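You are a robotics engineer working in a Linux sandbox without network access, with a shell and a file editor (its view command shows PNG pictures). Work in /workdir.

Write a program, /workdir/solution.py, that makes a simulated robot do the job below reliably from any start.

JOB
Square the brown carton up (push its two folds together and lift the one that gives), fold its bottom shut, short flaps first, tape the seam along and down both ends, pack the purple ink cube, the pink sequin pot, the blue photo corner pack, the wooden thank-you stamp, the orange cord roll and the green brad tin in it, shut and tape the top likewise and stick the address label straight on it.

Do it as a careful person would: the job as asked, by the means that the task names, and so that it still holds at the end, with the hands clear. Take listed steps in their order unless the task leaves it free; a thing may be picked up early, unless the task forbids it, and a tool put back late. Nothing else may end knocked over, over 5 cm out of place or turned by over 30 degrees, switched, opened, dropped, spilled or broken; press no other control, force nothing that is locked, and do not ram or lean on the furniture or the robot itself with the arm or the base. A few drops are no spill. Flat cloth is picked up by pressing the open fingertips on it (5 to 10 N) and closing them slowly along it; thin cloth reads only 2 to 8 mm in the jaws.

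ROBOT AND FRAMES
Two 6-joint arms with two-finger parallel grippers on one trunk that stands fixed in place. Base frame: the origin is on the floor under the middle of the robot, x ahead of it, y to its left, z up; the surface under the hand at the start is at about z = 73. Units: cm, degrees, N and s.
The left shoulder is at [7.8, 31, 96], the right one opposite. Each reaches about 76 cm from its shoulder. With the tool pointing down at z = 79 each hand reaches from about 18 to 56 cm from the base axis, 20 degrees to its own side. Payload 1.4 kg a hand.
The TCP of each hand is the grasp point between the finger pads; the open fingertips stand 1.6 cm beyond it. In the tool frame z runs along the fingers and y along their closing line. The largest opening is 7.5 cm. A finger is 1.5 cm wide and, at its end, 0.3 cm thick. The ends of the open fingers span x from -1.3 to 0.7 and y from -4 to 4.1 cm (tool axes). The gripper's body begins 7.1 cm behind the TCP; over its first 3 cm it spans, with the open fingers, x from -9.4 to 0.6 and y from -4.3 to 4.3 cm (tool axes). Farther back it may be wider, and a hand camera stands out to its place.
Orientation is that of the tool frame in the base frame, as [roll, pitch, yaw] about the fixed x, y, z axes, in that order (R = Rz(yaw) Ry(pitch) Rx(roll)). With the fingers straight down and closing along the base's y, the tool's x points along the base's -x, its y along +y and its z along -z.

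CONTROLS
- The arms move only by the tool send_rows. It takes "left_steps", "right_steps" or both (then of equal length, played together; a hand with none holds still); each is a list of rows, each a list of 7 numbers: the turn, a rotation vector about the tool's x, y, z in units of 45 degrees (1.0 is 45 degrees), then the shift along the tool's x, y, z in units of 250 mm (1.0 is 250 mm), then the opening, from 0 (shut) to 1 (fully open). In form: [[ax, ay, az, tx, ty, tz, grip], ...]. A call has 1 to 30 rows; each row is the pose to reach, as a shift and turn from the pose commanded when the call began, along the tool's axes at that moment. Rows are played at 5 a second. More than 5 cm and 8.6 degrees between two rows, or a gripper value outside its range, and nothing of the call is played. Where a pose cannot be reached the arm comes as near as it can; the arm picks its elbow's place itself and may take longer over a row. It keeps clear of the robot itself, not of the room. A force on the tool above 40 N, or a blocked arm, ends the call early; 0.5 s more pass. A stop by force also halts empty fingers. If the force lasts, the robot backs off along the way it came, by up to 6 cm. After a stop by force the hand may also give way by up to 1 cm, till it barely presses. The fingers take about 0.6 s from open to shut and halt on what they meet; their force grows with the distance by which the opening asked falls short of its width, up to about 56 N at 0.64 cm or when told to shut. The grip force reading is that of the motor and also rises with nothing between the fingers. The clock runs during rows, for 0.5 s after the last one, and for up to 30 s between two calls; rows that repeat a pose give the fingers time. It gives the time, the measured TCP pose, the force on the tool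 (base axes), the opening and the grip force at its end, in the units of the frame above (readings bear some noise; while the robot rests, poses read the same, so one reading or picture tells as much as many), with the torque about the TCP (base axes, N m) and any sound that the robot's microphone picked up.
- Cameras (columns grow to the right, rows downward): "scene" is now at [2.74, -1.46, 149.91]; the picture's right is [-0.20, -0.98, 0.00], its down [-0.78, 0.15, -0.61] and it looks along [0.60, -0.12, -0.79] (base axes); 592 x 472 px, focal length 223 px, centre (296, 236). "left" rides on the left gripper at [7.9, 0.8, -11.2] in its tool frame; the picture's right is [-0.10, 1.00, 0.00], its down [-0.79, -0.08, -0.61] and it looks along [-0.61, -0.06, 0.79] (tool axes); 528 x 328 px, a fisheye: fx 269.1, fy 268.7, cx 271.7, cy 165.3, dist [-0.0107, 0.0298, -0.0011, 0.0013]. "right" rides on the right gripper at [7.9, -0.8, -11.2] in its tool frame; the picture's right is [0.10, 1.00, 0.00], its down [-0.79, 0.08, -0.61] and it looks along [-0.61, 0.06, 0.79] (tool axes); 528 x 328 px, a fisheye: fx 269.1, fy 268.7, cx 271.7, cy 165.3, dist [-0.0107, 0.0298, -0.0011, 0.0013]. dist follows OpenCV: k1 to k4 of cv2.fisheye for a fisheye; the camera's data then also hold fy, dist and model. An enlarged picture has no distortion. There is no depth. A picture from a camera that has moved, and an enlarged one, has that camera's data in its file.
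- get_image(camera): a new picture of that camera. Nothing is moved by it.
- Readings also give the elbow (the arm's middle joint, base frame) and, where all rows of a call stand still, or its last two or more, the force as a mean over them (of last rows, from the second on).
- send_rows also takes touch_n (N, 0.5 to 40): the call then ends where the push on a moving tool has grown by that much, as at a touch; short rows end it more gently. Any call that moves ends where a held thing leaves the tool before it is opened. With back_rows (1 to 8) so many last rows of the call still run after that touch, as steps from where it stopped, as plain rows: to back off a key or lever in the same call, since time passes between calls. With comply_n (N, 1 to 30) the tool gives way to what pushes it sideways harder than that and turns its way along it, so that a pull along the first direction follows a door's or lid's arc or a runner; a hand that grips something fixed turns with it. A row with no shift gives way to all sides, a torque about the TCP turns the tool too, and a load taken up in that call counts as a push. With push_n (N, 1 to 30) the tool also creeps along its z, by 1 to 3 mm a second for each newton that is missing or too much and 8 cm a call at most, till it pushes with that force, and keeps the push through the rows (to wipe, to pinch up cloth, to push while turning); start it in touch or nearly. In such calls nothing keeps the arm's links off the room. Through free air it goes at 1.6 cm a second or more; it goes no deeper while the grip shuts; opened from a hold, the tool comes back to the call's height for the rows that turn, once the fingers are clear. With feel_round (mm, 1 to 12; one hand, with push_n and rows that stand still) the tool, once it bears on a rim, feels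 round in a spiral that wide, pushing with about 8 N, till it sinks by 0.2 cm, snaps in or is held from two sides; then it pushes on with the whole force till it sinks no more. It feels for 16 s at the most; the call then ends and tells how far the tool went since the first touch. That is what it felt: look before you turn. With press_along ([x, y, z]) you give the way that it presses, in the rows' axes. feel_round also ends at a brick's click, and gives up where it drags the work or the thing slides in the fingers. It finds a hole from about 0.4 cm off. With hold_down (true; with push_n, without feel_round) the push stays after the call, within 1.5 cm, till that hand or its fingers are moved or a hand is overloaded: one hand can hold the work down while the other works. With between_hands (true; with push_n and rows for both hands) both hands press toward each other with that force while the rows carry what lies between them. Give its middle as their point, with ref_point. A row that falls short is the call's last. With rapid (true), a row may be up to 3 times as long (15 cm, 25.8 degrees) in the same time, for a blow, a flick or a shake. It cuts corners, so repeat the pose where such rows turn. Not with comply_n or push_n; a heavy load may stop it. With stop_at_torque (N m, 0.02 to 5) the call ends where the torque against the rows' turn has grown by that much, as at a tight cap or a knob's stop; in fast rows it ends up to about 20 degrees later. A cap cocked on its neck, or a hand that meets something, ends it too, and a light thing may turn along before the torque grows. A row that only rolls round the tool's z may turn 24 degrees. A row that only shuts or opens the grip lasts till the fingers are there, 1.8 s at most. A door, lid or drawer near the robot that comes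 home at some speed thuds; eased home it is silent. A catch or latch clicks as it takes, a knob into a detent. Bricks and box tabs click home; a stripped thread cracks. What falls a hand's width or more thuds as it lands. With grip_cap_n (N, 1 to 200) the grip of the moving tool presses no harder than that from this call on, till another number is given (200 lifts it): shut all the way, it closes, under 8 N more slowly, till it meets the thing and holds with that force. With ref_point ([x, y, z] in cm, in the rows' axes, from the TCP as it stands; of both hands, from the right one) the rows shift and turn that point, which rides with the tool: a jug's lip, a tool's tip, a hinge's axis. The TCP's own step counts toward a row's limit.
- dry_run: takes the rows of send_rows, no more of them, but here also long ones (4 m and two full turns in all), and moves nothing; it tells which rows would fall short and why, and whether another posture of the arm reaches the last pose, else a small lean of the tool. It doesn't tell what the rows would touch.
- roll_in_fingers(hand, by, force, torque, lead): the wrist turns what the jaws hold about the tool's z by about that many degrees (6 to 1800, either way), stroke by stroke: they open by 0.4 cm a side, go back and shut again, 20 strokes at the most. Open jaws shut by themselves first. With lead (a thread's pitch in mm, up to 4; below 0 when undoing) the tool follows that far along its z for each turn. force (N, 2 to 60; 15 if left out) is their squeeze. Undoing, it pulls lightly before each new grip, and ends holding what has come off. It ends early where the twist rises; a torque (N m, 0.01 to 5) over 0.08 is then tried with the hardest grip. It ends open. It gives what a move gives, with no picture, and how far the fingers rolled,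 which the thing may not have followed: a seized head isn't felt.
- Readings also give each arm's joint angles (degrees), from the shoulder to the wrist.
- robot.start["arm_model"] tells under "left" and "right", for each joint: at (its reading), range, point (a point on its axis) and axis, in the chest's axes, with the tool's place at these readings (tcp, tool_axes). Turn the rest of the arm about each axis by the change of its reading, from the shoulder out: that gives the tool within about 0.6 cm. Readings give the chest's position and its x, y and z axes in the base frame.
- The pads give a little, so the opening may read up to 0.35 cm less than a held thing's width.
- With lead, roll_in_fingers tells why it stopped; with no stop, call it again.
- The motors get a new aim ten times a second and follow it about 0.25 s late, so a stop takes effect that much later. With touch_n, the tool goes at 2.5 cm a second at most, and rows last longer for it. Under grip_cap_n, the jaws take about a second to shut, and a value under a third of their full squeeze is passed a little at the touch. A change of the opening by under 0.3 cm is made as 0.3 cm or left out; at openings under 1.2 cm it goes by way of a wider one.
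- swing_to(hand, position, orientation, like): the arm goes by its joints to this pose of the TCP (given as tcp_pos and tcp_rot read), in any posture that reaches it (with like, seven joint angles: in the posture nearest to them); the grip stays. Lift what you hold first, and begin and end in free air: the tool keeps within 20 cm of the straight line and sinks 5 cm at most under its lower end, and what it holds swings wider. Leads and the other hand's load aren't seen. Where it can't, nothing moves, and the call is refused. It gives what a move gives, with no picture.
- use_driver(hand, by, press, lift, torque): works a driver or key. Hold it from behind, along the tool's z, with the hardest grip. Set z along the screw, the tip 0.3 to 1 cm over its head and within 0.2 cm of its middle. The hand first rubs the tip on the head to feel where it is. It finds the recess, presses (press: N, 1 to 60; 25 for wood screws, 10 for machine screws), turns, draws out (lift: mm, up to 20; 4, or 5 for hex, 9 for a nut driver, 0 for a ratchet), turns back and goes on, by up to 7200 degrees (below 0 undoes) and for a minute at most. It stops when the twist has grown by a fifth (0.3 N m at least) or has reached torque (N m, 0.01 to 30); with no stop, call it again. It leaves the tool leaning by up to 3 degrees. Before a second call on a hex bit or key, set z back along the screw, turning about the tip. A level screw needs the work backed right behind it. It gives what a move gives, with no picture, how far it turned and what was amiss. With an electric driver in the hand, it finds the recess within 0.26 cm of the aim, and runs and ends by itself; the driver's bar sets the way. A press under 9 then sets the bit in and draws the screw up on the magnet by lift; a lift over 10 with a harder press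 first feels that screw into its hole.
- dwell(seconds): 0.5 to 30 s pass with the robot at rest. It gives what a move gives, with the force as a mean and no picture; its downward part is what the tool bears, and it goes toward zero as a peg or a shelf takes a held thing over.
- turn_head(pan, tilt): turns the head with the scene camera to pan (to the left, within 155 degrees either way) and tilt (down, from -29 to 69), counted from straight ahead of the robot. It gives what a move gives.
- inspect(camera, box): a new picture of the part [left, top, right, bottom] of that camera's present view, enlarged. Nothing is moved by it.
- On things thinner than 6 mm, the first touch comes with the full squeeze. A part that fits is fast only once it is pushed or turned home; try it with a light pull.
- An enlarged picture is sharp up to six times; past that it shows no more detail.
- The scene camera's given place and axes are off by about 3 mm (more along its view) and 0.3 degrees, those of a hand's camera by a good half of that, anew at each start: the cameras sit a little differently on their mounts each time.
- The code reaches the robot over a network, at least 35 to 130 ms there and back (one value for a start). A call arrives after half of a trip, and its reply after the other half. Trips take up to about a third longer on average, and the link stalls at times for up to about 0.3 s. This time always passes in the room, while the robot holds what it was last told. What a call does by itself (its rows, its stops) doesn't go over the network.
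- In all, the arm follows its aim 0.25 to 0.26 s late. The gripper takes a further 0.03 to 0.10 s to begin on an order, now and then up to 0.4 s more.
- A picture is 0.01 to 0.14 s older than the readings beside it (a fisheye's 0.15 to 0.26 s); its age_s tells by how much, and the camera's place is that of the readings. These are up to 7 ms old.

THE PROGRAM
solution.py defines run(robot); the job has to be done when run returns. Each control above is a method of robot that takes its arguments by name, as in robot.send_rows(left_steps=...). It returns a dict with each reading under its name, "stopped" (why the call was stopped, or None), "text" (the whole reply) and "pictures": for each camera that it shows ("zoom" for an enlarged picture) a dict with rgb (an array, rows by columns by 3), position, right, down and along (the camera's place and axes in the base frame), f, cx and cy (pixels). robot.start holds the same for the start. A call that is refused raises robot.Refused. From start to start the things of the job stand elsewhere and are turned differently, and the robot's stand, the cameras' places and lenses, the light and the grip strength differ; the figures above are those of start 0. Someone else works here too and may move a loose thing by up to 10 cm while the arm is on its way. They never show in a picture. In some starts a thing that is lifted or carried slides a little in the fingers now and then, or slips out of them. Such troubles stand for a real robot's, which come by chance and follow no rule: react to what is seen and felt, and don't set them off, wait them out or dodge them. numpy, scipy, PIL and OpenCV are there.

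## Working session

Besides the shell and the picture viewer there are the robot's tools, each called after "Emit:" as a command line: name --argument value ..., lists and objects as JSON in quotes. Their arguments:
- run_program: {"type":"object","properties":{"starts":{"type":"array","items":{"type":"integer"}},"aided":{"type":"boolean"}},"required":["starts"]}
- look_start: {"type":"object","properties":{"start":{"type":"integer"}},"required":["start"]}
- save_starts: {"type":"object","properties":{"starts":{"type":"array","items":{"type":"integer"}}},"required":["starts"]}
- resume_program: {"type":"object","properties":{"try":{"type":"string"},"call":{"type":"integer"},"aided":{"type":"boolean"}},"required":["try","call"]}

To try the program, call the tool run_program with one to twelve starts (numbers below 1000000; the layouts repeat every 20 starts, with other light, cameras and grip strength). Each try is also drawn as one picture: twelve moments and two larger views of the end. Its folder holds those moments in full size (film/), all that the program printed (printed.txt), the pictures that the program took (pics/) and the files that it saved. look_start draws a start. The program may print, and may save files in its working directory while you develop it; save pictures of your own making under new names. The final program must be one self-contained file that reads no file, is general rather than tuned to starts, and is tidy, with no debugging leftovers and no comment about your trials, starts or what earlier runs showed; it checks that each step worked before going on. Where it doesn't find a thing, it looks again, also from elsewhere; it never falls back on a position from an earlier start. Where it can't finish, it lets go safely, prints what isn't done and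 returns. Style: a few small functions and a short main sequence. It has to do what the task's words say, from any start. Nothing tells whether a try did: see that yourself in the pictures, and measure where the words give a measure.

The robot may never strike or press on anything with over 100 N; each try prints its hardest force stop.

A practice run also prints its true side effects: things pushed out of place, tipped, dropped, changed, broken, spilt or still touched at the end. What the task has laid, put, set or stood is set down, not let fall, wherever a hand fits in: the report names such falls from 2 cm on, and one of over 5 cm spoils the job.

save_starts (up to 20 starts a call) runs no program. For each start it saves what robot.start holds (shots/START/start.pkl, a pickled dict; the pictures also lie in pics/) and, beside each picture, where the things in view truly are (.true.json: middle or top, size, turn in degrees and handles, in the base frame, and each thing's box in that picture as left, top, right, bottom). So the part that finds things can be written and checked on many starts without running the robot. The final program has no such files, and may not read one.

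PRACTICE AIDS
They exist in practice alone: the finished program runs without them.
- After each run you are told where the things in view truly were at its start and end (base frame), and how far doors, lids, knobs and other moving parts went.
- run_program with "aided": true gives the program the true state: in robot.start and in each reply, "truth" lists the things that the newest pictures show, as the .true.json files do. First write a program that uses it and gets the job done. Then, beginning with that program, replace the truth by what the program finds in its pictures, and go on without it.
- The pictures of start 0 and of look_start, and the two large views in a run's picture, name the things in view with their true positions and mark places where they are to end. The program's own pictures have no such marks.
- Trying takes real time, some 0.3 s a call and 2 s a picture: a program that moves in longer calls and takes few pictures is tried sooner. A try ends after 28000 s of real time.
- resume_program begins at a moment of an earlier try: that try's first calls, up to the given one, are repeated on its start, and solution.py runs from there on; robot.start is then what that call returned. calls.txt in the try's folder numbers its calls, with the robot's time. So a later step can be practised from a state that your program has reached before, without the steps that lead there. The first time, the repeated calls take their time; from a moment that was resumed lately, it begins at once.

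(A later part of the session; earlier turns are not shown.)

```bash
cd /workdir; cat core.py
```

```text
import itertools

import cv2
import numpy as np
from scipy import ndimage, optimize
from scipy.spatial.transform import Rotation

X, Y, Z = np.eye(3)
TABLE = 73.0
HANDS = ("left", "right")
SIDE = {"left": 1, "right": -1}


class Failed(Exception):
    """A step of the job did not work."""


# ---------------------------------------------------------------- geometry

def vec(*values):
    return np.array(values, float)


def unit(v):
    return v / np.linalg.norm(v, axis=-1, keepdims=True)


def rot(axis, degrees):
    return Rotation.from_rotvec(np.multiply.outer(np.radians(degrees), axis)).as_matrix()


def turn_between(a, b):
    return np.degrees(Rotation.from_matrix(a.T @ b).magnitude())


def sin(degrees):
    return np.sin(np.radians(degrees))


def cos(degrees):
    return np.cos(np.radians(degrees))


def heading(v):
    return np.degrees(np.arctan2(v[..., 1], v[..., 0]))


def wrap(degrees, period=360):
    return (degrees + period / 2) % period - period / 2


DOWN = rot(Y, 180)


def tool(yaw=0, lean=0, pitch=0, roll=0):
    """Fingers down, rolled, their tips pitched ahead and leant to the left, all turned by yaw."""
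    return rot(Z, yaw) @ rot(X, lean) @ rot(Y, -pitch) @ DOWN @ rot(Z, roll)


# ---------------------------------------------------------------- the arms' model

LIMITS = vec((-148, 173), (-88, 118), (2, 175), (-88, 88), (2, 178), (-118, 118))
STIFFNESS = vec(250, 250, 250, 12.5, 12.5, 10)
UPPER_ARM, FOREARM, WRIST_LINK, WRIST = 26.4, 25.224, 7.4, vec(-4.4, 0, -16.63)
PARK = {"left": vec(-10, -35, 120, 75, 90, 0), "right": vec(-65, -20, 110, 70, 90, 0)}


def forward(hand, q):
    """Tool position and axes, and points along the arm, for arrays of joint angles."""
    s = -SIDE[hand]
    q1, q2, q3, q4, q5, q6 = np.moveaxis(np.asarray(q, float)[..., None], -2, 0)
    out, across = cos(q1) * X + sin(s * q1) * Y, cos(q1) * Y - sin(s * q1) * X

    def rising(angle):
        return cos(angle) * out + sin(angle) * Z

    shoulder = vec(6, -30 * s, 96) + 2 * out
    elbow = shoulder + UPPER_ARM * rising(90 - q2)
    joint = elbow + FOREARM * rising(103.76 - q2 - q3)
    link, up = rising(90 - q2 - q3 - q4), rising(180 - q2 - q3 - q4)
    wrist = joint + WRIST_LINK * link
    z = sin(q5) * link + s * cos(q5) * across
    x = np.cross(up, z) * sin(s * q6) - up * cos(q6)
    axes = np.stack([x, np.cross(z, x), z], -1)
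    back = elbow + 5 * rising(180 - q2 - q3)
    arm = [wrist, wrist + 5.5 * up, joint, (joint + wrist + 5 * up) / 2, (elbow + back) / 2]
    arm += [joint + (back - joint) * t for t in (.25, .5, .75)]
    return wrist - axes @ WRIST, axes, np.stack(arm, -2)


def inverse(hand, p, axes):
    """Joint angles for arrays of tool poses, and the degrees left to the nearest limit."""
    s = -SIDE[hand]
    w = p + axes @ WRIST - vec(6, -30 * s, 96)
    out = unit(w * (1, 1, 0))
    x, y, z = np.moveaxis(axes, -1, 0)
    pitch = np.degrees(np.arctan2(-z[..., 2], (z * out).sum(-1)))
    up = sin(pitch)[..., None] * out + cos(pitch)[..., None] * Z
    r = (w * out).sum(-1) - 2 - WRIST_LINK * cos(pitch)
    h = w[..., 2] + WRIST_LINK * sin(pitch)
    d = np.hypot(r, h)
    bend = np.arccos(np.clip((d * d + UPPER_ARM ** 2 - FOREARM ** 2) / (2 * d * UPPER_ARM), -1, 1))
    q2 = 90 - np.degrees(np.arctan2(h, r) + bend)
    q3 = 103.76 - q2 - np.degrees(np.arctan2(h - UPPER_ARM * cos(q2), r - UPPER_ARM * sin(q2)))
    q5 = np.degrees(np.arccos(np.clip(s * (z * np.cross(Z, out)).sum(-1), -1, 1)))
    q6 = np.degrees(np.arctan2(s * (y * up).sum(-1), -(x * up).sum(-1)))
    q = np.stack([s * heading(w), q2, q3, wrap(pitch - q2 - q3 + 90), q5, q6], -1)
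    margin = np.minimum(q - LIMITS[:, 0], LIMITS[:, 1] - q).min(-1)
    return q, np.minimum(margin, (51.2 - d) * 10)


def braced(hand, p, axes, *loads):
    """The pose to command so that the soft arm stays at (p, axes) while it exerts (force, tool point) loads."""
    q = inverse(hand, p, axes)[0]
    places, frames, _ = forward(hand, q + np.degrees(1e-4) * np.eye(6))
    torque = sum((places + frames @ at - p - axes @ at) @ force for force, at in loads) * 100
    return forward(hand, np.clip(q + np.degrees(torque / STIFFNESS), LIMITS[:, 0] + .5, LIMITS[:, 1] - .5))[:2]


def balls(hand, q, grip, extra=()):
    """The arm and the hand, without the fingertips, as balls: their middles and radii."""
    p, axes, arm = forward(hand, q)
    parts = [(-4.4, 0, -10, 3.1), (-4.4, 0, -13, 3.1), (-8.2, 0, -9.3, 1.7), (8, 0, -11.7, 2), (3.5, 0, -11.7, 1)]
    parts += [(x, y, -7, 1.3) for x in (-8.4, -4.4, -.6) for y in (-3.1, 0, 3.1)]
    for s, (x, z, radius) in itertools.product((1, -1), ((-8.3, -5.8, 1.3), (-.7, -5.8, 1.3), (-4.6, -3.6, .9), (-.4, -3.3, .9))):
        parts.append((x, s * (grip * 3.75 + radius), z, radius))
    parts = np.array(parts + list(extra))
    middles = p[..., None, :] + np.einsum("...ij,kj->...ki", axes, parts[:, :3])
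    return np.concatenate([middles, arm], -2), np.concatenate([parts[:, 3], (3.3, 4.2, 4.5, 4, 6, 4, 4.2, 4.5)])


def block(middle, half, axes=np.eye(3), rounding=0.0):
    return np.asarray(middle, float), np.asarray(half, float), axes, rounding


BODY = [block((0, 0, 83.5), (17.2, 45, 5)), block((0, 0, 120), (0, 0, 40), rounding=3.5),
        block((6, 30, 92), (0, 0, 5), rounding=6), block((6, -30, 92), (0, 0, 5), rounding=6)]


def arm_blocks(hand, poses, extra=()):
    """The room that an arm takes in these poses."""
    return [block(middle, (0, 0, 0), rounding=radius) for pose in poses
            for middle, radius in zip(*balls(hand, inverse(hand, *pose)[0], .4, extra))]


def clearance(middles, radii, blocks):
    """The least gap between the balls and the blocks."""
    gaps = []
    for middle, half, axes, rounding in blocks:
        d = np.abs((middles - middle) @ axes) - half
        gaps.append((np.linalg.norm(np.maximum(d, 0), axis=-1) + np.minimum(d.max(-1), 0) - radii).min(-1) - rounding)
    return np.min(gaps, 0)


def easiest(hand, options, poses, grip, blocks, cost=lambda *option: 0, extra=(), room=1.5):
    """Of all combinations of options, the one whose poses(...) keep best within reach and clear of the blocks."""
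    options = list(itertools.product(*options))
    paths = [poses(*option) for option in options]
    q, margin = inverse(hand, *(np.array([[pose[i] for pose in path] for path in paths]) for i in (0, 1)))
    margin, gap = margin.min(-1), clearance(*balls(hand, q, grip, extra), blocks).min(-1)
    score = np.array([cost(*option) for option in options], float)
    score += np.maximum(0, 15 - margin) * 2 + np.maximum(0, 4 - margin) * 50
    score += np.maximum(0, room - gap) * 30 + np.maximum(0, .4 - gap) * 200
    best = int(np.argmin(score))
    note("easiest", hand, options[best], "margin", margin[best].round(), "gap", gap[best].round(1))
    return options[best]


def free_way(hand, start, goal, grip, blocks, extra=()):
    """Joint angles from start to goal, by way of the posture that keeps the way short and clear."""
    extra = list(extra) + [(-.3, s * grip * 3.75, .6, 1.2) for s in (1, -1)]
    random = np.random.default_rng(0)
    vias = start + (goal - start) * random.uniform(.1, .9, (240, 1))
    vias += random.normal(size=(240, 6)) * (25, 30, 30, 25, 15, 15) * np.linspace(0, 1.3, 240)[:, None]
    vias = np.clip(vias, LIMITS[:, 0] + (0, 30, 25, 3, 10, 3), LIMITS[:, 1] - (0, 0, 20, 3, 10, 3))[:, None]
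    t = np.linspace(0, 1, 13)[1:, None]
    ways = np.concatenate([start + (vias - start) * t, vias + (goal - vias) * t], 1)
    middles, radii = balls(hand, ways, grip, extra)
    length = np.linalg.norm(np.diff(middles[..., [0, -9], :], axis=1), axis=-1).sum((1, 2))
    lack = np.maximum(0, 4 - clearance(middles, radii, blocks))
    cramped = np.maximum(0, 24 - np.linalg.norm(middles[..., -8, :2] - (6, 30 * SIDE[hand]), axis=-1)).max(1)
    cramped += np.maximum(0, 3 - inverse(hand, *forward(hand, ways)[:2])[1]).max(1)
    best = int(np.argmin(length / 2 + (lack ** 2).sum(1) * 3 + lack.max(1) * 30 + cramped * 10))
    if lack[best].max() > 3: note("TIGHT way", hand, 4 - lack[best].max(), lack[best].argmax())
    return ways[best]


# ---------------------------------------------------------------- moving

class Arms:
    """The robot, with the pose and the grip that each hand was last told."""

    def __init__(self, robot):
        self.robot, self.reading = robot, robot.start
        self.aim = {hand: self.pose(hand) for hand in HANDS}
        self.grip = {hand: min(1.0, self.opening(hand) / 7.5) for hand in HANDS}

    def call(self, name, **arguments):
        reply = getattr(self.robot, name)(**arguments)
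        if "left_tcp_pos" in reply:
            self.reading = reply
        return reply

    def pose(self, hand):
        axes = Rotation.from_euler("xyz", self.reading[hand + "_tcp_rot"], degrees=True).as_matrix()
        return np.array(self.reading[hand + "_tcp_pos"], float), axes

    def point(self, hand, at):
        p, axes = self.pose(hand)
        return p + axes @ at

    def force(self, hand):
        return np.array(self.reading[hand + "_contact_force"], float)

    def opening(self, hand):
        return self.reading[hand + "_opening"]

    def play(self, paths, step=3.0, turn=7.0, **options):
        """Take the hands together through their lists of poses (position, axes[, grip]); False if stopped."""
        count = max(len(path) for path in paths.values())
        rows = {hand: [(*self.aim[hand], self.grip[hand])] for hand in paths}
        for i in range(count):
            legs = {hand: (rows[hand][-1], path[min(i, len(path) - 1)]) for hand, path in paths.items()}
            parts = max(max(np.linalg.norm(b[0] - a[0]) / step, turn_between(a[1], b[1]) / turn) for a, b in legs.values())
            parts = max(1, int(np.ceil(parts)))
            for hand, (a, b) in legs.items():
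                swing = Rotation.from_matrix(a[1].T @ b[1]).as_rotvec()
                for t in np.arange(1, parts + 1) / parts:
                    axes = a[1] @ Rotation.from_rotvec(swing * t).as_matrix()
                    rows[hand].append((a[0] + (b[0] - a[0]) * t, axes, b[2] if len(b) > 2 else a[2]))
        check_rows(rows)
        for first in range(1, len(next(iter(rows.values()))), 30):
            steps = {}
            for hand in paths:
                (p0, axes0), chunk = self.aim[hand], rows[hand][first:first + 30]
                steps[hand + "_steps"] = [
                    [*(Rotation.from_matrix(axes0.T @ axes).as_rotvec(degrees=True) / 45).tolist(),
                     *(axes0.T @ (p - p0) / 25).tolist(), float(grip)] for p, axes, grip in chunk]
                self.aim[hand], self.grip[hand] = chunk[-1][:2], chunk[-1][2]
            reply = self.call("send_rows", **steps, **options)
            if reply["stopped"] or "out of reach" in reply["text"]:
                note("STOPPED", reply["stopped"] or re.findall(".*out of reach.*", reply["text"]))
                before, self.aim = self.aim, {hand: self.pose(hand) for hand in HANDS}
                for hand in set(HANDS) - set(paths):
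                    if np.linalg.norm(before[hand][0] - self.aim[hand][0]) > 1:
                        self.play({hand: [before[hand]]}, 1)
                return False
        return True

    def shift(self, step=3.0, **shifts):
        return self.play({hand: [(self.aim[hand][0] + by, self.aim[hand][1])] for hand, by in shifts.items()}, step)

    def jaws(self, **grips):
        return self.play({hand: [(*self.aim[hand], grip)] * 3 for hand, grip in grips.items()})

    def travel(self, goals, blocks, extra=()):
        """Bring the hands through free air to their goals (position, axes, grip)."""
        paths = {}
        for hand, (p, axes, grip) in goals.items():
            ends = inverse(hand, *self.aim[hand])[0], inverse(hand, p, axes)[0]
            way = free_way(hand, *ends, max(grip, self.grip[hand]), blocks, extra if hand == "right" else ())
            paths[hand] = [(*pose, grip) for pose in zip(*forward(hand, way)[:2])]
        if not self.play(paths, 4.5, 8.0):
            raise Failed("an arm met something on its way")

    def park(self, blocks, *hands):
        self.travel({hand: (*forward(hand, PARK[hand])[:2], self.grip[hand]) for hand in hands or HANDS}, blocks)

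    def settle(self, goals, tolerance=.12):
        """Correct the commands for sag and friction until the hands read as at their goals (position, axes)."""
        for _ in range(3):
            errors = {hand: goal[0] - self.pose(hand)[0] for hand, goal in goals.items()}
            errors = {hand: error for hand, error in errors.items() if np.linalg.norm(error) > tolerance}
            if errors:
                self.shift(**{hand: np.clip(error * .8, -1, 1) for hand, error in errors.items()})

    def track(self, goals, at, offsets):
        """Move to the goals plus the offsets, and add to these what the tools' points `at` still fall short."""
        moved = self.play({hand: [(p + offsets[hand], axes)] for hand, (p, axes) in goals.items()}, 1.5)
        for hand, (p, axes) in goals.items():
            offsets[hand] = offsets[hand] + np.clip(.8 * (p + axes @ at[hand] - self.point(hand, at[hand])), -.8, .8)
        return moved

    def touch_down(self, hand, reach=3.0):
        """Lower the hand until it no longer follows; the height that it then reads."""
        for _ in range(int(reach / .4)):
            before = self.pose(hand)[0][2]
            self.shift(**{hand: -.4 * Z})
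            height = self.pose(hand)[0][2]
            if self.force(hand)[2] > 3.5 and before - height < .22 and height > self.aim[hand][0][2] + .1:
                return height
        raise Failed("a hand did not find the surface under it")


class Contact:
    """A point of a hand that is led over surfaces with a chosen force, which the soft arm's stretch provides."""

    def __init__(self, arms, hand, at, *loads):
        self.arms, self.hand, self.at, self.loads = arms, hand, at, loads
        self.sag, self.misread = np.zeros(3), np.zeros(3)

    def go(self, goal, force=np.zeros(3), drag=np.zeros(3), touching=True):
        """Go to the goal pose; how far from it the point came to rest. The readings' error is learnt from the touch."""
        p, axes = goal[0] + self.misread, goal[1]
        pose = braced(self.hand, p + self.sag, axes, (force + drag, self.at), *self.loads)
        if not self.arms.play({self.hand: [pose]}, 1.2, 5):
            raise Failed("a hand was stopped")
        error = self.arms.point(self.hand, self.at) - p - axes @ self.at
        across = force * (error @ force) / max(force @ force, 1e-6)
        if np.linalg.norm(across) < 1.5:
            self.sag = self.sag - np.clip(.6 * (error - across), -.5, .5)
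            self.misread = self.misread + np.clip(.7 * across, -.5, .5) * touching
        return error
```

```bash
cd /workdir; cat box.py job.py tape.py
```

```text
from see import *


# ---------------------------------------------------------------- the carton

LONG, WIDE, HIGH, FLAP, CARD = 22.0, 15.0, 10.1, 7.5, .35


class Carton:
    """The carton on the table: x runs away from the robot, y along its long walls, z up from the table."""

    def __init__(self, x, y, yaw, turns=0, angle=90.0):
        self.foot, self.yaw, self.axes = vec(x, y, TABLE), yaw, rot(Z, yaw)
        self.turns, self.angle = turns, angle
        self.rim = HIGH + FLAP * (turns == 1)
        self.top = self.rim + .3

    def at(self, x, y, z):
        return self.foot + self.axes @ vec(x, y, z)

    def box(self, low, high):
        low, high = vec(*low), vec(*high)
        return block(self.at(*(low + high) / 2), (high - low) / 2, self.axes)

    def blocks(self):
        """The room that the carton takes with its flaps open."""
        depth, height = ((12.6, 15.7), (7.9, 25.2), (12.6, 15.7), (7.9, 18.4))[self.turns]
        return [self.box((-depth, -11.4, 0), (depth, 11.4, height))]

    def shut(self):
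        """The room that the carton takes with its upper flaps shut."""
        return [self.box((-7.9, -11.4, 0), (7.9, 11.4, self.top))]
from box import *


# ---------------------------------------------------------------- squaring the carton up

TIP = vec(-.25, 0, 1.6)
CORNER = vec(.5, 0, 1.6)
PAD = vec(.5, -3.75, 1.6)


def placed(point, axes, at):
    """The tool pose that puts the tool's point `at` on this point."""
    return point - axes @ at, axes


def fold(angle, inward=0.0):
    """Where the right fold is, from the middle of the lowest wall, when the walls stand at this angle."""
    return vec(0, -LONG / 2 - (WIDE - inward) * cos(angle), CARD + (WIDE - inward) * sin(angle))


def hold_heights(arms, **heights):
    for _ in range(4):
        errors = {hand: height - arms.pose(hand)[0][2] for hand, height in heights.items()}
        if max(map(abs, errors.values())) > .07:
            arms.shift(**{hand: error * Z for hand, error in errors.items()})


def take_folds(job, carton):
    """Stand a fingertip on the table beside each fold of the flat carton."""
    arms, blocks = job.arms, job.room.blocks()
    flat = carton.box((-12.6, -26, 0), (12.6, 11, 1.2))

    def left(x, lean, pitch, twist):
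        axes = tool(carton.yaw + twist, -lean, pitch)
        return [placed(carton.at(x, y, 0), axes, CORNER) for y in (12.6, 10.3)]

    def right(pitch, twist):
        axes = tool(carton.yaw + twist, 16, pitch)
        return [placed(carton.at(x, 0, 0) + carton.axes @ shift, axes, PAD) for shift in (-27.6 * Y, fold(90), fold(145))]

    x, *rest = easiest("left", ((0, -2, -3.5), (35, 28), (20, 30, 40, 50), (0, -12, 12, 24)), left, 0, blocks,
                       lambda x, lean, pitch, twist: abs(twist) / 3 - x - lean + abs(pitch - 30) / 5, room=2)
    goals = {"left": (*left(x, *rest)[0], 0)}
    goals["right"] = (*right(*easiest("right", ((20, 30, 40), (0, -12, 12)), right, 1, blocks,
                                      lambda pitch, twist: pitch / 3 + abs(twist)))[0], 1)
    arms.travel({hand: (p + 5 * Z, axes, grip) for hand, (p, axes, grip) in goals.items()}, blocks + [flat])
    arms.play({hand: [(p + 1.3 * Z, axes)] for hand, (p, axes, _) in goals.items()}, 2)
    arms.settle({hand: (p + 1.1 * Z, axes) for hand, (p, axes, _) in goals.items()}, .3)
    return x, {hand: arms.touch_down(hand) for hand in HANDS}


def pop_open(job, carton, floor, level):
    """Push the folds together at the height of their hinges and lift the right one; whether it gave."""
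    arms, along = job.arms, carton.axes @ Y
    hold_heights(arms, left=floor["left"] + .25, right=floor["right"] + level)
    arms.shift(.5, left=-1.8 * along, right=.3 * along)
    arms.shift(left=-.5 * Z)

    def lag():
        p, axes = arms.aim["right"]
        return (p + axes @ PAD - arms.point("right", PAD)) @ along

    free = lag()
    for _ in range(10):
        arms.shift(right=.5 * along)
        if lag() - free > .6:
            break
    start, axes = arms.aim["right"]

    def pushing(angle, by):
        return start + carton.axes @ (fold(angle) - fold(2)) + by * along, axes

    path = [pushing(angle, np.interp(angle, (2, 17, 45), (0, 5, 2.5))) for angle in range(5, 57, 4)]
    for part in (path[:4], path[4:8], path[8:]):
        arms.play({"right": part}, 1.5)
        note(wall_angle(), TRUTH["brown carton inside"]["top"][2], arms.force("right"), arms.point("right", PAD)[2])
    for angle in (60, 66, None):
        span = np.linalg.norm(arms.point("right", PAD) - arms.point("left", CORNER))
        note("span", span, arms.force("right"))
        if span < 34.5:
            return pushing
        if angle:
            path.append(pushing(angle, 2.5))
            arms.play({"right": path[-1:]}, 1.5)
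    arms.play({"right": path[::-1] + [pushing(2, -2.5)]}, 1.5)
    return None


def lean_over(job, carton, start, end):
    """With a fingertip bearing on the top of the lying carton, lean its walls from start to end and let them back."""
    arms, step = job.arms, 4.5 * np.sign(end - start)
    axes, lowest = arms.aim["right"][1], arms.point("right", PAD)[2] - WIDE * (sin(start) - sin(end))
    way_back = []
    for angle in np.arange(start, end + 3 * step, step):
        wall = carton.axes @ vec(0, -cos(angle), sin(angle))
        way_back.insert(0, (arms.aim["right"][0] + wall * (1 + abs(end - angle) / 40), axes))
        easing = np.clip((arms.force("right") @ wall - 7) / 25, -.2, .5)
        arms.shift(right=carton.axes @ (fold(angle + step) - fold(angle)) + easing * wall)
        note("lean", angle + step, wall_angle(), arms.force("right"), arms.point("right", PAD)[2] - lowest)
        if arms.point("right", PAD)[2] < lowest + .35:
            break
    arms.call("dwell", seconds=20)
    state()
    arms.play({"right": way_back + [(way_back[-1][0] + 4 * Z, axes)]}, 1.5)


def square_up(job):
    arms = job.arms
    carton = job.find_carton(0)
    x, floor = take_folds(job, carton)
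    pushing = pop_open(job, carton, floor, .8)
    if not pushing:
        raise Failed("the carton does not open")
    along = carton.axes @ Y
    slide = np.clip(carton.at(0, 11, 0)[1] + 12, 0, 10)
    arms.play({"right": [pushing(66, .8)], "left": [(arms.aim["left"][0] + 2 * Z, arms.aim["left"][1])]}, 1.5)
    note(floor, arms.pose("left")[0], arms.aim["left"][0]); state()
    foot, axes = arms.aim["left"]
    paths = {"left": [], "right": []}
    for t in np.linspace(0, 1, 9)[1:]:
        p, turned = pushing(66 + 32 * t, .8 - .4 * t)
        paths["right"].append((p - slide * t * along - .3 * t * Z, turned))
        paths["left"].append((foot - slide * t * along + t * Z, axes))
    arms.play(paths)
    show(arms, "98", "right", at=PAD); state()
    for _ in range(4):
        if arms.force("right")[2] < 5:
            arms.shift(right=-.25 * Z)
    show(arms, "press", "right", at=PAD); state()
    arms.shift(left=axes @ vec(0, 0, -8) + 6 * Z)
    arms.park(job.room.blocks() + [carton.box((-13, -22, 0), (13, 14 - slide, 16))], "left")
    state()
    lean_over(job, carton, 95, 134)
    state()


# ---------------------------------------------------------------- turning the carton over

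HEEL = vec(-1, 0, 1.6)
MIDDLE = (CARD + WIDE / 2, FLAP + HIGH / 2, CARD + WIDE / 2, (CARD + HIGH) / 2)
SQUEEZE = 12.0


def cone(spread, swing):
    """A tool that points to the right, but for a spread toward ahead (swing 0) or down (swing 90)."""
    slant = vec(cos(swing), 0, -sin(swing))
    z, x = sin(spread) * slant - cos(spread) * Y, cos(spread) * slant + sin(spread) * Y
    return np.column_stack([x, np.cross(z, x), z])


def stand_up(job, carton, goal):
    """Pinch the upper flap of the carton's open end, lift it, and roll the carton onto its other end as goal."""
    arms, blocks = job.arms, job.room.blocks()
    height, depth = 1.5 * CARD + WIDE, MIDDLE[goal.turns] + HIGH / 2
    first = carton.at(-HIGH / 2, 0, height)
    rolling = [goal.at(*(rot(Y, tilt) @ vec(-depth, 0, height) - (WIDE / 2 + CARD) * X)) for tilt in (65, 72, 78, 84, 90)]
    top = TABLE + np.hypot(depth, height) + 1.3
    hinges = [first]
    for t, rise in ((.15, .4), (.3, .75), (.5, 1), (.75, 1), (1, .9)):
        hinges.append((first + (rolling[0] - first) * t) * (1, 1, 0) + Z * (first[2] + (top - first[2]) * rise))
    hinges += rolling
    yaws = np.interp(range(11), (0, 5), (carton.yaw, goal.yaw))

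    def poses(spread, swing, y):
        swings = np.interp(range(11), (0, 2, 5, 6, 10), (swing, swing + 5, 76, 77, 86))
        path = [placed(hinge + rot(Z, yaw) @ (rot(Y, angle) @ vec(-4.3, y, 0)), rot(Z, yaw) @ cone(spread, angle), TIP)
                for hinge, yaw, angle in zip(hinges, yaws, swings)]
        edge, slant = carton.at(-HIGH / 2 - FLAP, y, height + .7), carton.axes @ rot(Y, swing) @ X
        return [placed(edge + deep * slant, path[0][1], TIP) for deep in (-3, 3.2)] + path

    path = poses(*easiest("left", ((40, 50, 60, 70), (20, 28, 36), (0, 2.5, 5)), poses, .8, blocks,
                          lambda spread, swing, y: abs(spread - 50) / 5 + swing / 2 + y))
    arms.travel({"left": (*path[0], .8)}, blocks + carton.blocks())
    arms.settle({"left": path[0]}, .3)
    sag = arms.aim["left"][0] - path[0][0]
    path = [(p + sag, axes) for p, axes in path]
    arms.play({"left": path[1:2]}, 1.5)
    job.look(carton)
    arms.play({"left": [(*path[1], .4), (*path[2], .1), (*path[2], 0), (*path[2], 0)]}, 1)
    note(arms.opening("left")); state()
    for part in (path[3:5], path[5:8], path[8:9], path[9:]):
        arms.play({"left": part}, 1.5, 4)
        note(arms.force("left")); state()
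    p, axes = path[-1]
    arms.play({"left": [(p, axes, .5), (p + goal.axes @ vec(-.8, 0, .6), axes, .9),
                        (p + goal.axes @ vec(-1, 0, 1.2), axes, .9), (p + goal.axes @ vec(-.5, 0, 6), axes, .9)]}, 1.5)
    state()
    arms.park(blocks + goal.blocks(), "left")


def quarter_turn(job, carton, goal):
    """Take the carton by its end walls, turn it about its long axis and set it down as goal.

    The two tips of the open left hand turn it, while it pivots on the tip of the shut right hand."""
    arms, blocks = job.arms, job.room.blocks()
    start, end = carton.at(0, 0, MIDDLE[carton.turns]), goal.at(0, 0, MIDDLE[goal.turns])
    spot, grip = ((vec(0, 0, 2.8), 1), (vec(-2.8, 0, 0), 1), (vec(-1.8, 0, 2.8), .7))[carton.turns]
    stations = []
    for lift, t in [(0, 0), (1.5, 0)] + [(1.5, t) for t in np.linspace(0, 1, 13)[1:]] + [(-.3, 1)]:
        middle, axes = start + (end - start) * t, rot(Z, carton.yaw + (goal.yaw - carton.yaw) * t)
        middle[2] = TABLE + lift + MIDDLE[carton.turns] * cos(90 * t) + MIDDLE[goal.turns] * sin(90 * t)
        stations.append((middle + axes @ rot(Y, 90 * t) @ spot, axes, t))

    def left(spread, swing):
        return [placed(p + axes @ Y * (LONG / 2 + CARD), axes @ cone(spread, swing + 90 * t), HEEL) for p, axes, t in stations]

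    def right(lean, pitch):
        return [placed(p - axes @ Y * (LONG / 2 + CARD), axes @ tool(0, lean, pitch), TIP) for p, axes, _ in stations]

    paths = {"left": left(*easiest("left", ((14, 17, 20), range(30, 61, 5)), left, grip, blocks,
                                   lambda spread, swing: abs(swing - 45) / 10 + spread)),
             "right": right(*easiest("right", ((48,), range(0, 51, 10)), right, 0, blocks, lambda lean, pitch: abs(pitch - 15) / 5))}

    def inward(hand, i):
        return -SIDE[hand] * stations[i][1] @ Y

    def holding(depth, *steps):
        return {hand: [braced(hand, paths[hand][i][0] + depth * inward(hand, i), paths[hand][i][1], (SQUEEZE * inward(hand, i), TIP))
                       for i in steps] for hand in HANDS}

    def push(i):
        return -np.mean([arms.force(hand) @ inward(hand, i) for hand in HANDS])

    arms.travel({hand: (*path[0], grip * (hand == "left")) for hand, path in holding(-6, 0).items()}, blocks + carton.blocks())
    for depth in (-3, *np.arange(-1.2, 1.7, .4)):
        arms.play(holding(depth, 0), 1.2)
        if push(0) > SQUEEZE - .7:
            break
    note("depth", depth, push(0)); state()
    for steps in ((1,), (2, 3), (4, 5, 6), (7, 8, 9), (10, 11, 12, 13), (14,)):
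        arms.play(holding(depth, *steps), 2, 5)
        note(depth, push(steps[-1]), arms.force("left"), arms.force("right")); state()
        depth += np.clip((SQUEEZE - push(steps[-1])) / 8, -.3, .5)
    arms.play(holding(-6, -1), 1.2)
    state()
    arms.park(blocks + goal.blocks())


# ---------------------------------------------------------------- shutting an end

def on_flap(hinge, outward, angle, radius):
    """A point on the outer face of a flap that is folded by this angle."""
    return hinge + (CARD * cos(angle) - radius * sin(angle)) * outward + (radius * cos(angle) + CARD * sin(angle)) * Z


def fold_short_flaps(job, carton):
    """Fold both short flaps in as far as they go and hold them there, so that they spring back to level."""
    arms, blocks = job.arms, job.room.blocks()
    rim = carton.rim
    long_flaps = [carton.box((s * 7.7 - .2, -11, 0), (s * 7.7 + .2, 11, rim + FLAP)) for s in (1, -1)]

    def arc(hand, pitch, angles=(-18, 90, 135)):
        outward = SIDE[hand] * carton.axes @ Y
        axes = tool(carton.yaw, -30 * SIDE[hand], pitch, 90 * SIDE[hand])
        return [placed(on_flap(carton.at(0, SIDE[hand] * LONG / 2, rim - CARD), outward, angle, 5.6), axes, TIP) for angle in angles]

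    pitch = {hand: easiest(hand, ((0, 4, 8, 12, 16),), lambda pitch: arc(hand, pitch), .6, blocks + long_flaps,
                           lambda pitch: pitch * 2, room=1)[0] for hand in HANDS}
    arms.travel({hand: (*arc(hand, pitch[hand], [-35])[0], .6) for hand in HANDS}, blocks + carton.blocks())
    offsets = {hand: np.zeros(3) for hand in HANDS}
    for angle in (-20, -10, 0, 6, 12, 18, 24, 32, 40, 50, 60, 70, 80, 90, 100, 110, 118, 125, 130, 135, 140):
        arms.track({hand: arc(hand, pitch[hand], [angle])[0] for hand in HANDS}, dict.fromkeys(HANDS, TIP), offsets)
        if angle > 85 and angle % 10 == 0 and angle not in range(100, 135): note(angle, arms.force("left"), arms.force("right"), offsets["left"], offsets["right"]); state()
        if max(np.linalg.norm(arms.force(hand)) for hand in HANDS) > 14:
            if angle < 120:
                raise Failed("the short flaps do not fold")
            break
    arms.call("dwell", seconds=20)
    arms.play({hand: arc(hand, pitch[hand], range(120, 29, -15)) for hand in HANDS}, 2)
    arms.shift(left=5 * Z, right=5 * Z)
    state()


def fold_long_flaps(job, carton):
    """Fold both long flaps down by the fingers' sloping sides, and leave the left finger lying across the seam."""
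    arms, blocks = job.arms, job.room.blocks()
    tips = {"left": HEEL, "right": CORNER}
    axes = {"left": tool(carton.yaw, -48), "right": tool(carton.yaw, 40, 40)}

    def poses(angle, above=0):
        overhang, slope = np.interp(angle, (0, 30, 64), (3, 2.8, 1.3)), min(26, 90 - angle)
        x = (WIDE + CARD) / 2 - FLAP * sin(angle) + overhang * cos(slope)
        z = carton.rim + .3 + FLAP * cos(angle) - overhang * sin(slope) + above
        return {hand: placed(carton.at(-SIDE[hand] * x, SIDE[hand] * 3.5, z), axes[hand], tips[hand]) for hand in HANDS}

    arms.travel({hand: (*pose, 0) for hand, pose in poses(0, 4).items()}, blocks + carton.blocks())
    offsets = {hand: np.zeros(3) for hand in HANDS}
    arms.track(poses(0, 1.5), tips, offsets)
    for angle in (0, 5, 10, 15, 20, 26, 33, 41, 50, 59, 68, 76, 83, 88, 90):
        arms.track(poses(angle), tips, offsets)
        if angle > 85 and angle % 10 == 0 and angle not in range(100, 135): note(angle, arms.force("left"), arms.force("right"), offsets["left"], offsets["right"]); state()
        if max(np.linalg.norm(arms.force(hand)) for hand in HANDS) > 22:
            if angle < 80:
                raise Failed("the long flaps do not fold")
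            break
from job import *


# ---------------------------------------------------------------- taping

GRIP_AXES, GRIP_PLACE = rot(Y, -18) @ DOWN @ rot(Z, 180), vec(-5.2, -1.7, 2.7)
ROLLER, ROLLER_RADIUS = vec(14.1, -5, 2.85), 1.25


def in_hand(point):
    """A point of the gun in the frame of the tool that holds it."""
    return GRIP_AXES.T @ (point - GRIP_PLACE)


GUN_BALLS = [(*in_hand(vec(x, y, 2.85)), r) for x, y, r in ((3.7, .85, 5.8), (13.5, -4.5, 2.8), (-10, -1.7, 1.8), (-14, -1.7, 1.8))]


def take_gun(job, blocks):
    """Take the gun by its handle, close to the roll."""
    arms = job.arms
    for _ in range(4):
        origin, axes = job.room.gun = find_gun(job.eye.look(corners(job.room.gun[0] + 3 * Z, (24, 18, 3))))

        def poses(twist):
            turned = rot(Z, twist) @ axes @ GRIP_AXES
            return [(origin + axes @ GRIP_PLACE - back * turned @ Z, turned) for back in (6, 0)]

        above, down = poses(*easiest("right", (range(0, 25, 2),), poses, .8, blocks, lambda twist: twist * 3))
        arms.travel({"right": (*above, .8)}, blocks + job.room.blocks())
        arms.settle({"right": above})
        arms.shift(1.5, right=down[0] - above[0])
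        arms.jaws(right=0)
        note("gun", arms.opening("right"))
        if 1.8 < arms.opening("right") < 2.7 and arms.shift(1, right=4 * Z) and arms.shift(1.5, right=6 * Z):
            job.room.gun = None
            return
        arms.jaws(right=.8)
        arms.shift(right=5 * Z)
        arms.park(blocks + job.room.blocks(), "right")
    raise Failed("the tape gun does not stay in the hand")


def gun_pose(carton, y, z, tilt):
    """The right hand's pose for the roller's middle at (y, z) over the seam, the gun's nose tilted ahead."""
    axes = carton.axes @ rot(X, tilt) @ np.column_stack([-Z, -Y, -X]) @ GRIP_AXES
    return placed(carton.at(0, y, z), axes, in_hand(ROLLER))


def press_top(job, carton, spot, axes, grip, force, blocks):
    """Press the left fingertips on a spot of the shut carton's top."""
    arms = job.arms
    p, _ = placed(carton.at(*spot, carton.top), axes, CORNER)
    arms.travel({"left": (p + 3 * Z, axes, grip)}, blocks)
    arms.settle({"left": (p + 1.5 * Z, axes)})
    p, push = arms.aim["left"][0] - 1.5 * Z, 0
    for _ in range(8):
        arms.play({"left": [braced("left", p, axes, (-push * Z, CORNER))]}, 1)
        note("press", push, arms.aim["left"][0] - p, arms.point("left", CORNER) - carton.at(*spot, carton.top), arms.force("left"), brief())
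        if abs(arms.force("left")[2] - force) < 2:
            return
        push += np.clip(.7 * (force - arms.force("left")[2]), -5, 6)


def release(job, by):
    arms = job.arms
    p, axes = arms.pose("left")
    arms.play({"left": [(p + Z, axes), (p + by, axes)]}, 1.5)


def hold_seam(job, carton):
    """While the right finger keeps the flaps down, set the left fingertips astride the seam; then free the right hand."""
    arms, blocks = job.arms, job.room.blocks() + carton.shut()
    release(job, carton.axes @ vec(0, 3, 5))
    others = arm_blocks("right", [arms.pose("right")])

    def poses(twist, lean):
        return [placed(carton.at(0, 5.5, carton.top), tool(carton.yaw + twist, -lean, 0, 90), CORNER)]

    _, axes = poses(*easiest("left", ((0, 10, 20, 30), range(34, 63, 4)), poses, .35, blocks, lambda twist, lean: twist / 3 + lean / 4))[0]
    press_top(job, carton, (0, 5.5), axes, .35, 15, blocks + others)
    arms.shift(right=carton.axes @ vec(0, -3, 6))
    arms.park(blocks + arm_blocks("left", [arms.pose("left")]), "right")


def slanting(azimuth, elevation, roll):
    """A tool that points at this azimuth and down by this elevation, its camera under it before the roll."""
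    return tool(azimuth, 0, 90 - elevation, roll)


FAR_TILT = -44


def steady(job, carton):
    """Hold the carton down by its near edge, under the way that the right arm takes to the left end."""
    way = [gun_pose(carton, y, carton.top + z, tilt) for y, z, tilt in
           ((-2, 1.25, 12), (4, 1.25, -15), (10, 1.25, FAR_TILT), (12.6, -1, FAR_TILT), (12.6, -5, FAR_TILT))]
    blocks = job.room.blocks() + carton.shut() + [carton.box((-3, -11, 0), (3, 14, 40))]
    arm = [(*part[:3], part[3] + 4) for part in arm_blocks("right", way)]

    def poses(y, *angles):
        return [placed(carton.at(-5.3, y, carton.top + .2), slanting(*angles), TIP)]

    options = (-3, 0, 3, 6), range(-50, 11, 10), (13, 18, 24, 30), range(-30, 136, 15)
    y, *angles = easiest("left", options, poses, 0, blocks + arm, lambda y, azimuth, elevation, roll: -elevation / 5 - y, room=2)
    axes = slanting(*angles)
    press_top(job, carton, (-5.3, y), axes, 0, 15, blocks + arm_blocks("right", [job.arms.pose("right")]))


def tape_seam(job, carton):
    """Run the gun up the right end, along the seam and down the left end, and cut the tape."""
    arms = job.arms
    roller = Contact(arms, "right", in_hand(ROLLER), (4.2 * Z, in_hand(vec(2, .3, 2.85))))
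    end = LONG / 2 + CARD + ROLLER_RADIUS

    def go(y, z, tilt, force=(0, 0), drag=(0, 0), **options):
        error = roller.go(gun_pose(carton, y, carton.top + z, tilt), carton.axes @ vec(0, *force), carton.axes @ vec(0, *drag), **options)
        note(round(y, 1), z, error @ carton.axes, "mis", roller.misread @ carton.axes, "F", (arms.force("right") + 4.2 * Z).round(), *extra(arms.reading), brief()[:25])
        return error @ carton.axes

    blocks = carton.shut() + arm_blocks("left", [arms.pose("left")])
    arms.travel({"right": (*gun_pose(carton, -16, carton.top - 5.5, 12), 0)}, blocks + job.room.blocks(), GUN_BALLS)
    for y, force in ((-15, 0), (-15, 0), (-end, 2), (-end, 4), (-end, 7)):
        go(y, -5.5, 12, (force, 0))
    for z in np.arange(-4.5, 4):
        if go(-end, z, 12, (7, 0), touching=z < -2)[1] > 1.5:
            break
    roller.misread -= .6 * carton.axes @ Y
    for z, force in ((3.2, 0), (3.2, 0), (1.25, 3), (1.25, 8)):
        go(-10.2, z, 12, (0, -force))
    for y in np.arange(-8.8, -1, 1.4):
        go(y, 1.25, 12, (0, -8), (1.2, 0))
    release(job, carton.axes @ vec(0, 6, 5))
    steady(job, carton)
    job.look(carton)
    for y in np.arange(-.6, 15, 1.2):
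        if go(y, 1.25, np.interp(y, (-2, 10), (12, FAR_TILT)), (0, -8), (1.2, 0), touching=y < 9)[2] < -.9:
            break
    for y, force in ((y + 1, 0), (y + 1, 0), (end, 2), (end, 4), (end, 6)):
        go(y, -.8, FAR_TILT, (-force, 0))
    for z in np.arange(-1.5, -5.1, -.7):
        go(end, z, FAR_TILT, (-6, 0))
    for tilt in range(FAR_TILT + 6, -5, 6):
        go(end, z, tilt, (-6, 0), touching=False)
```

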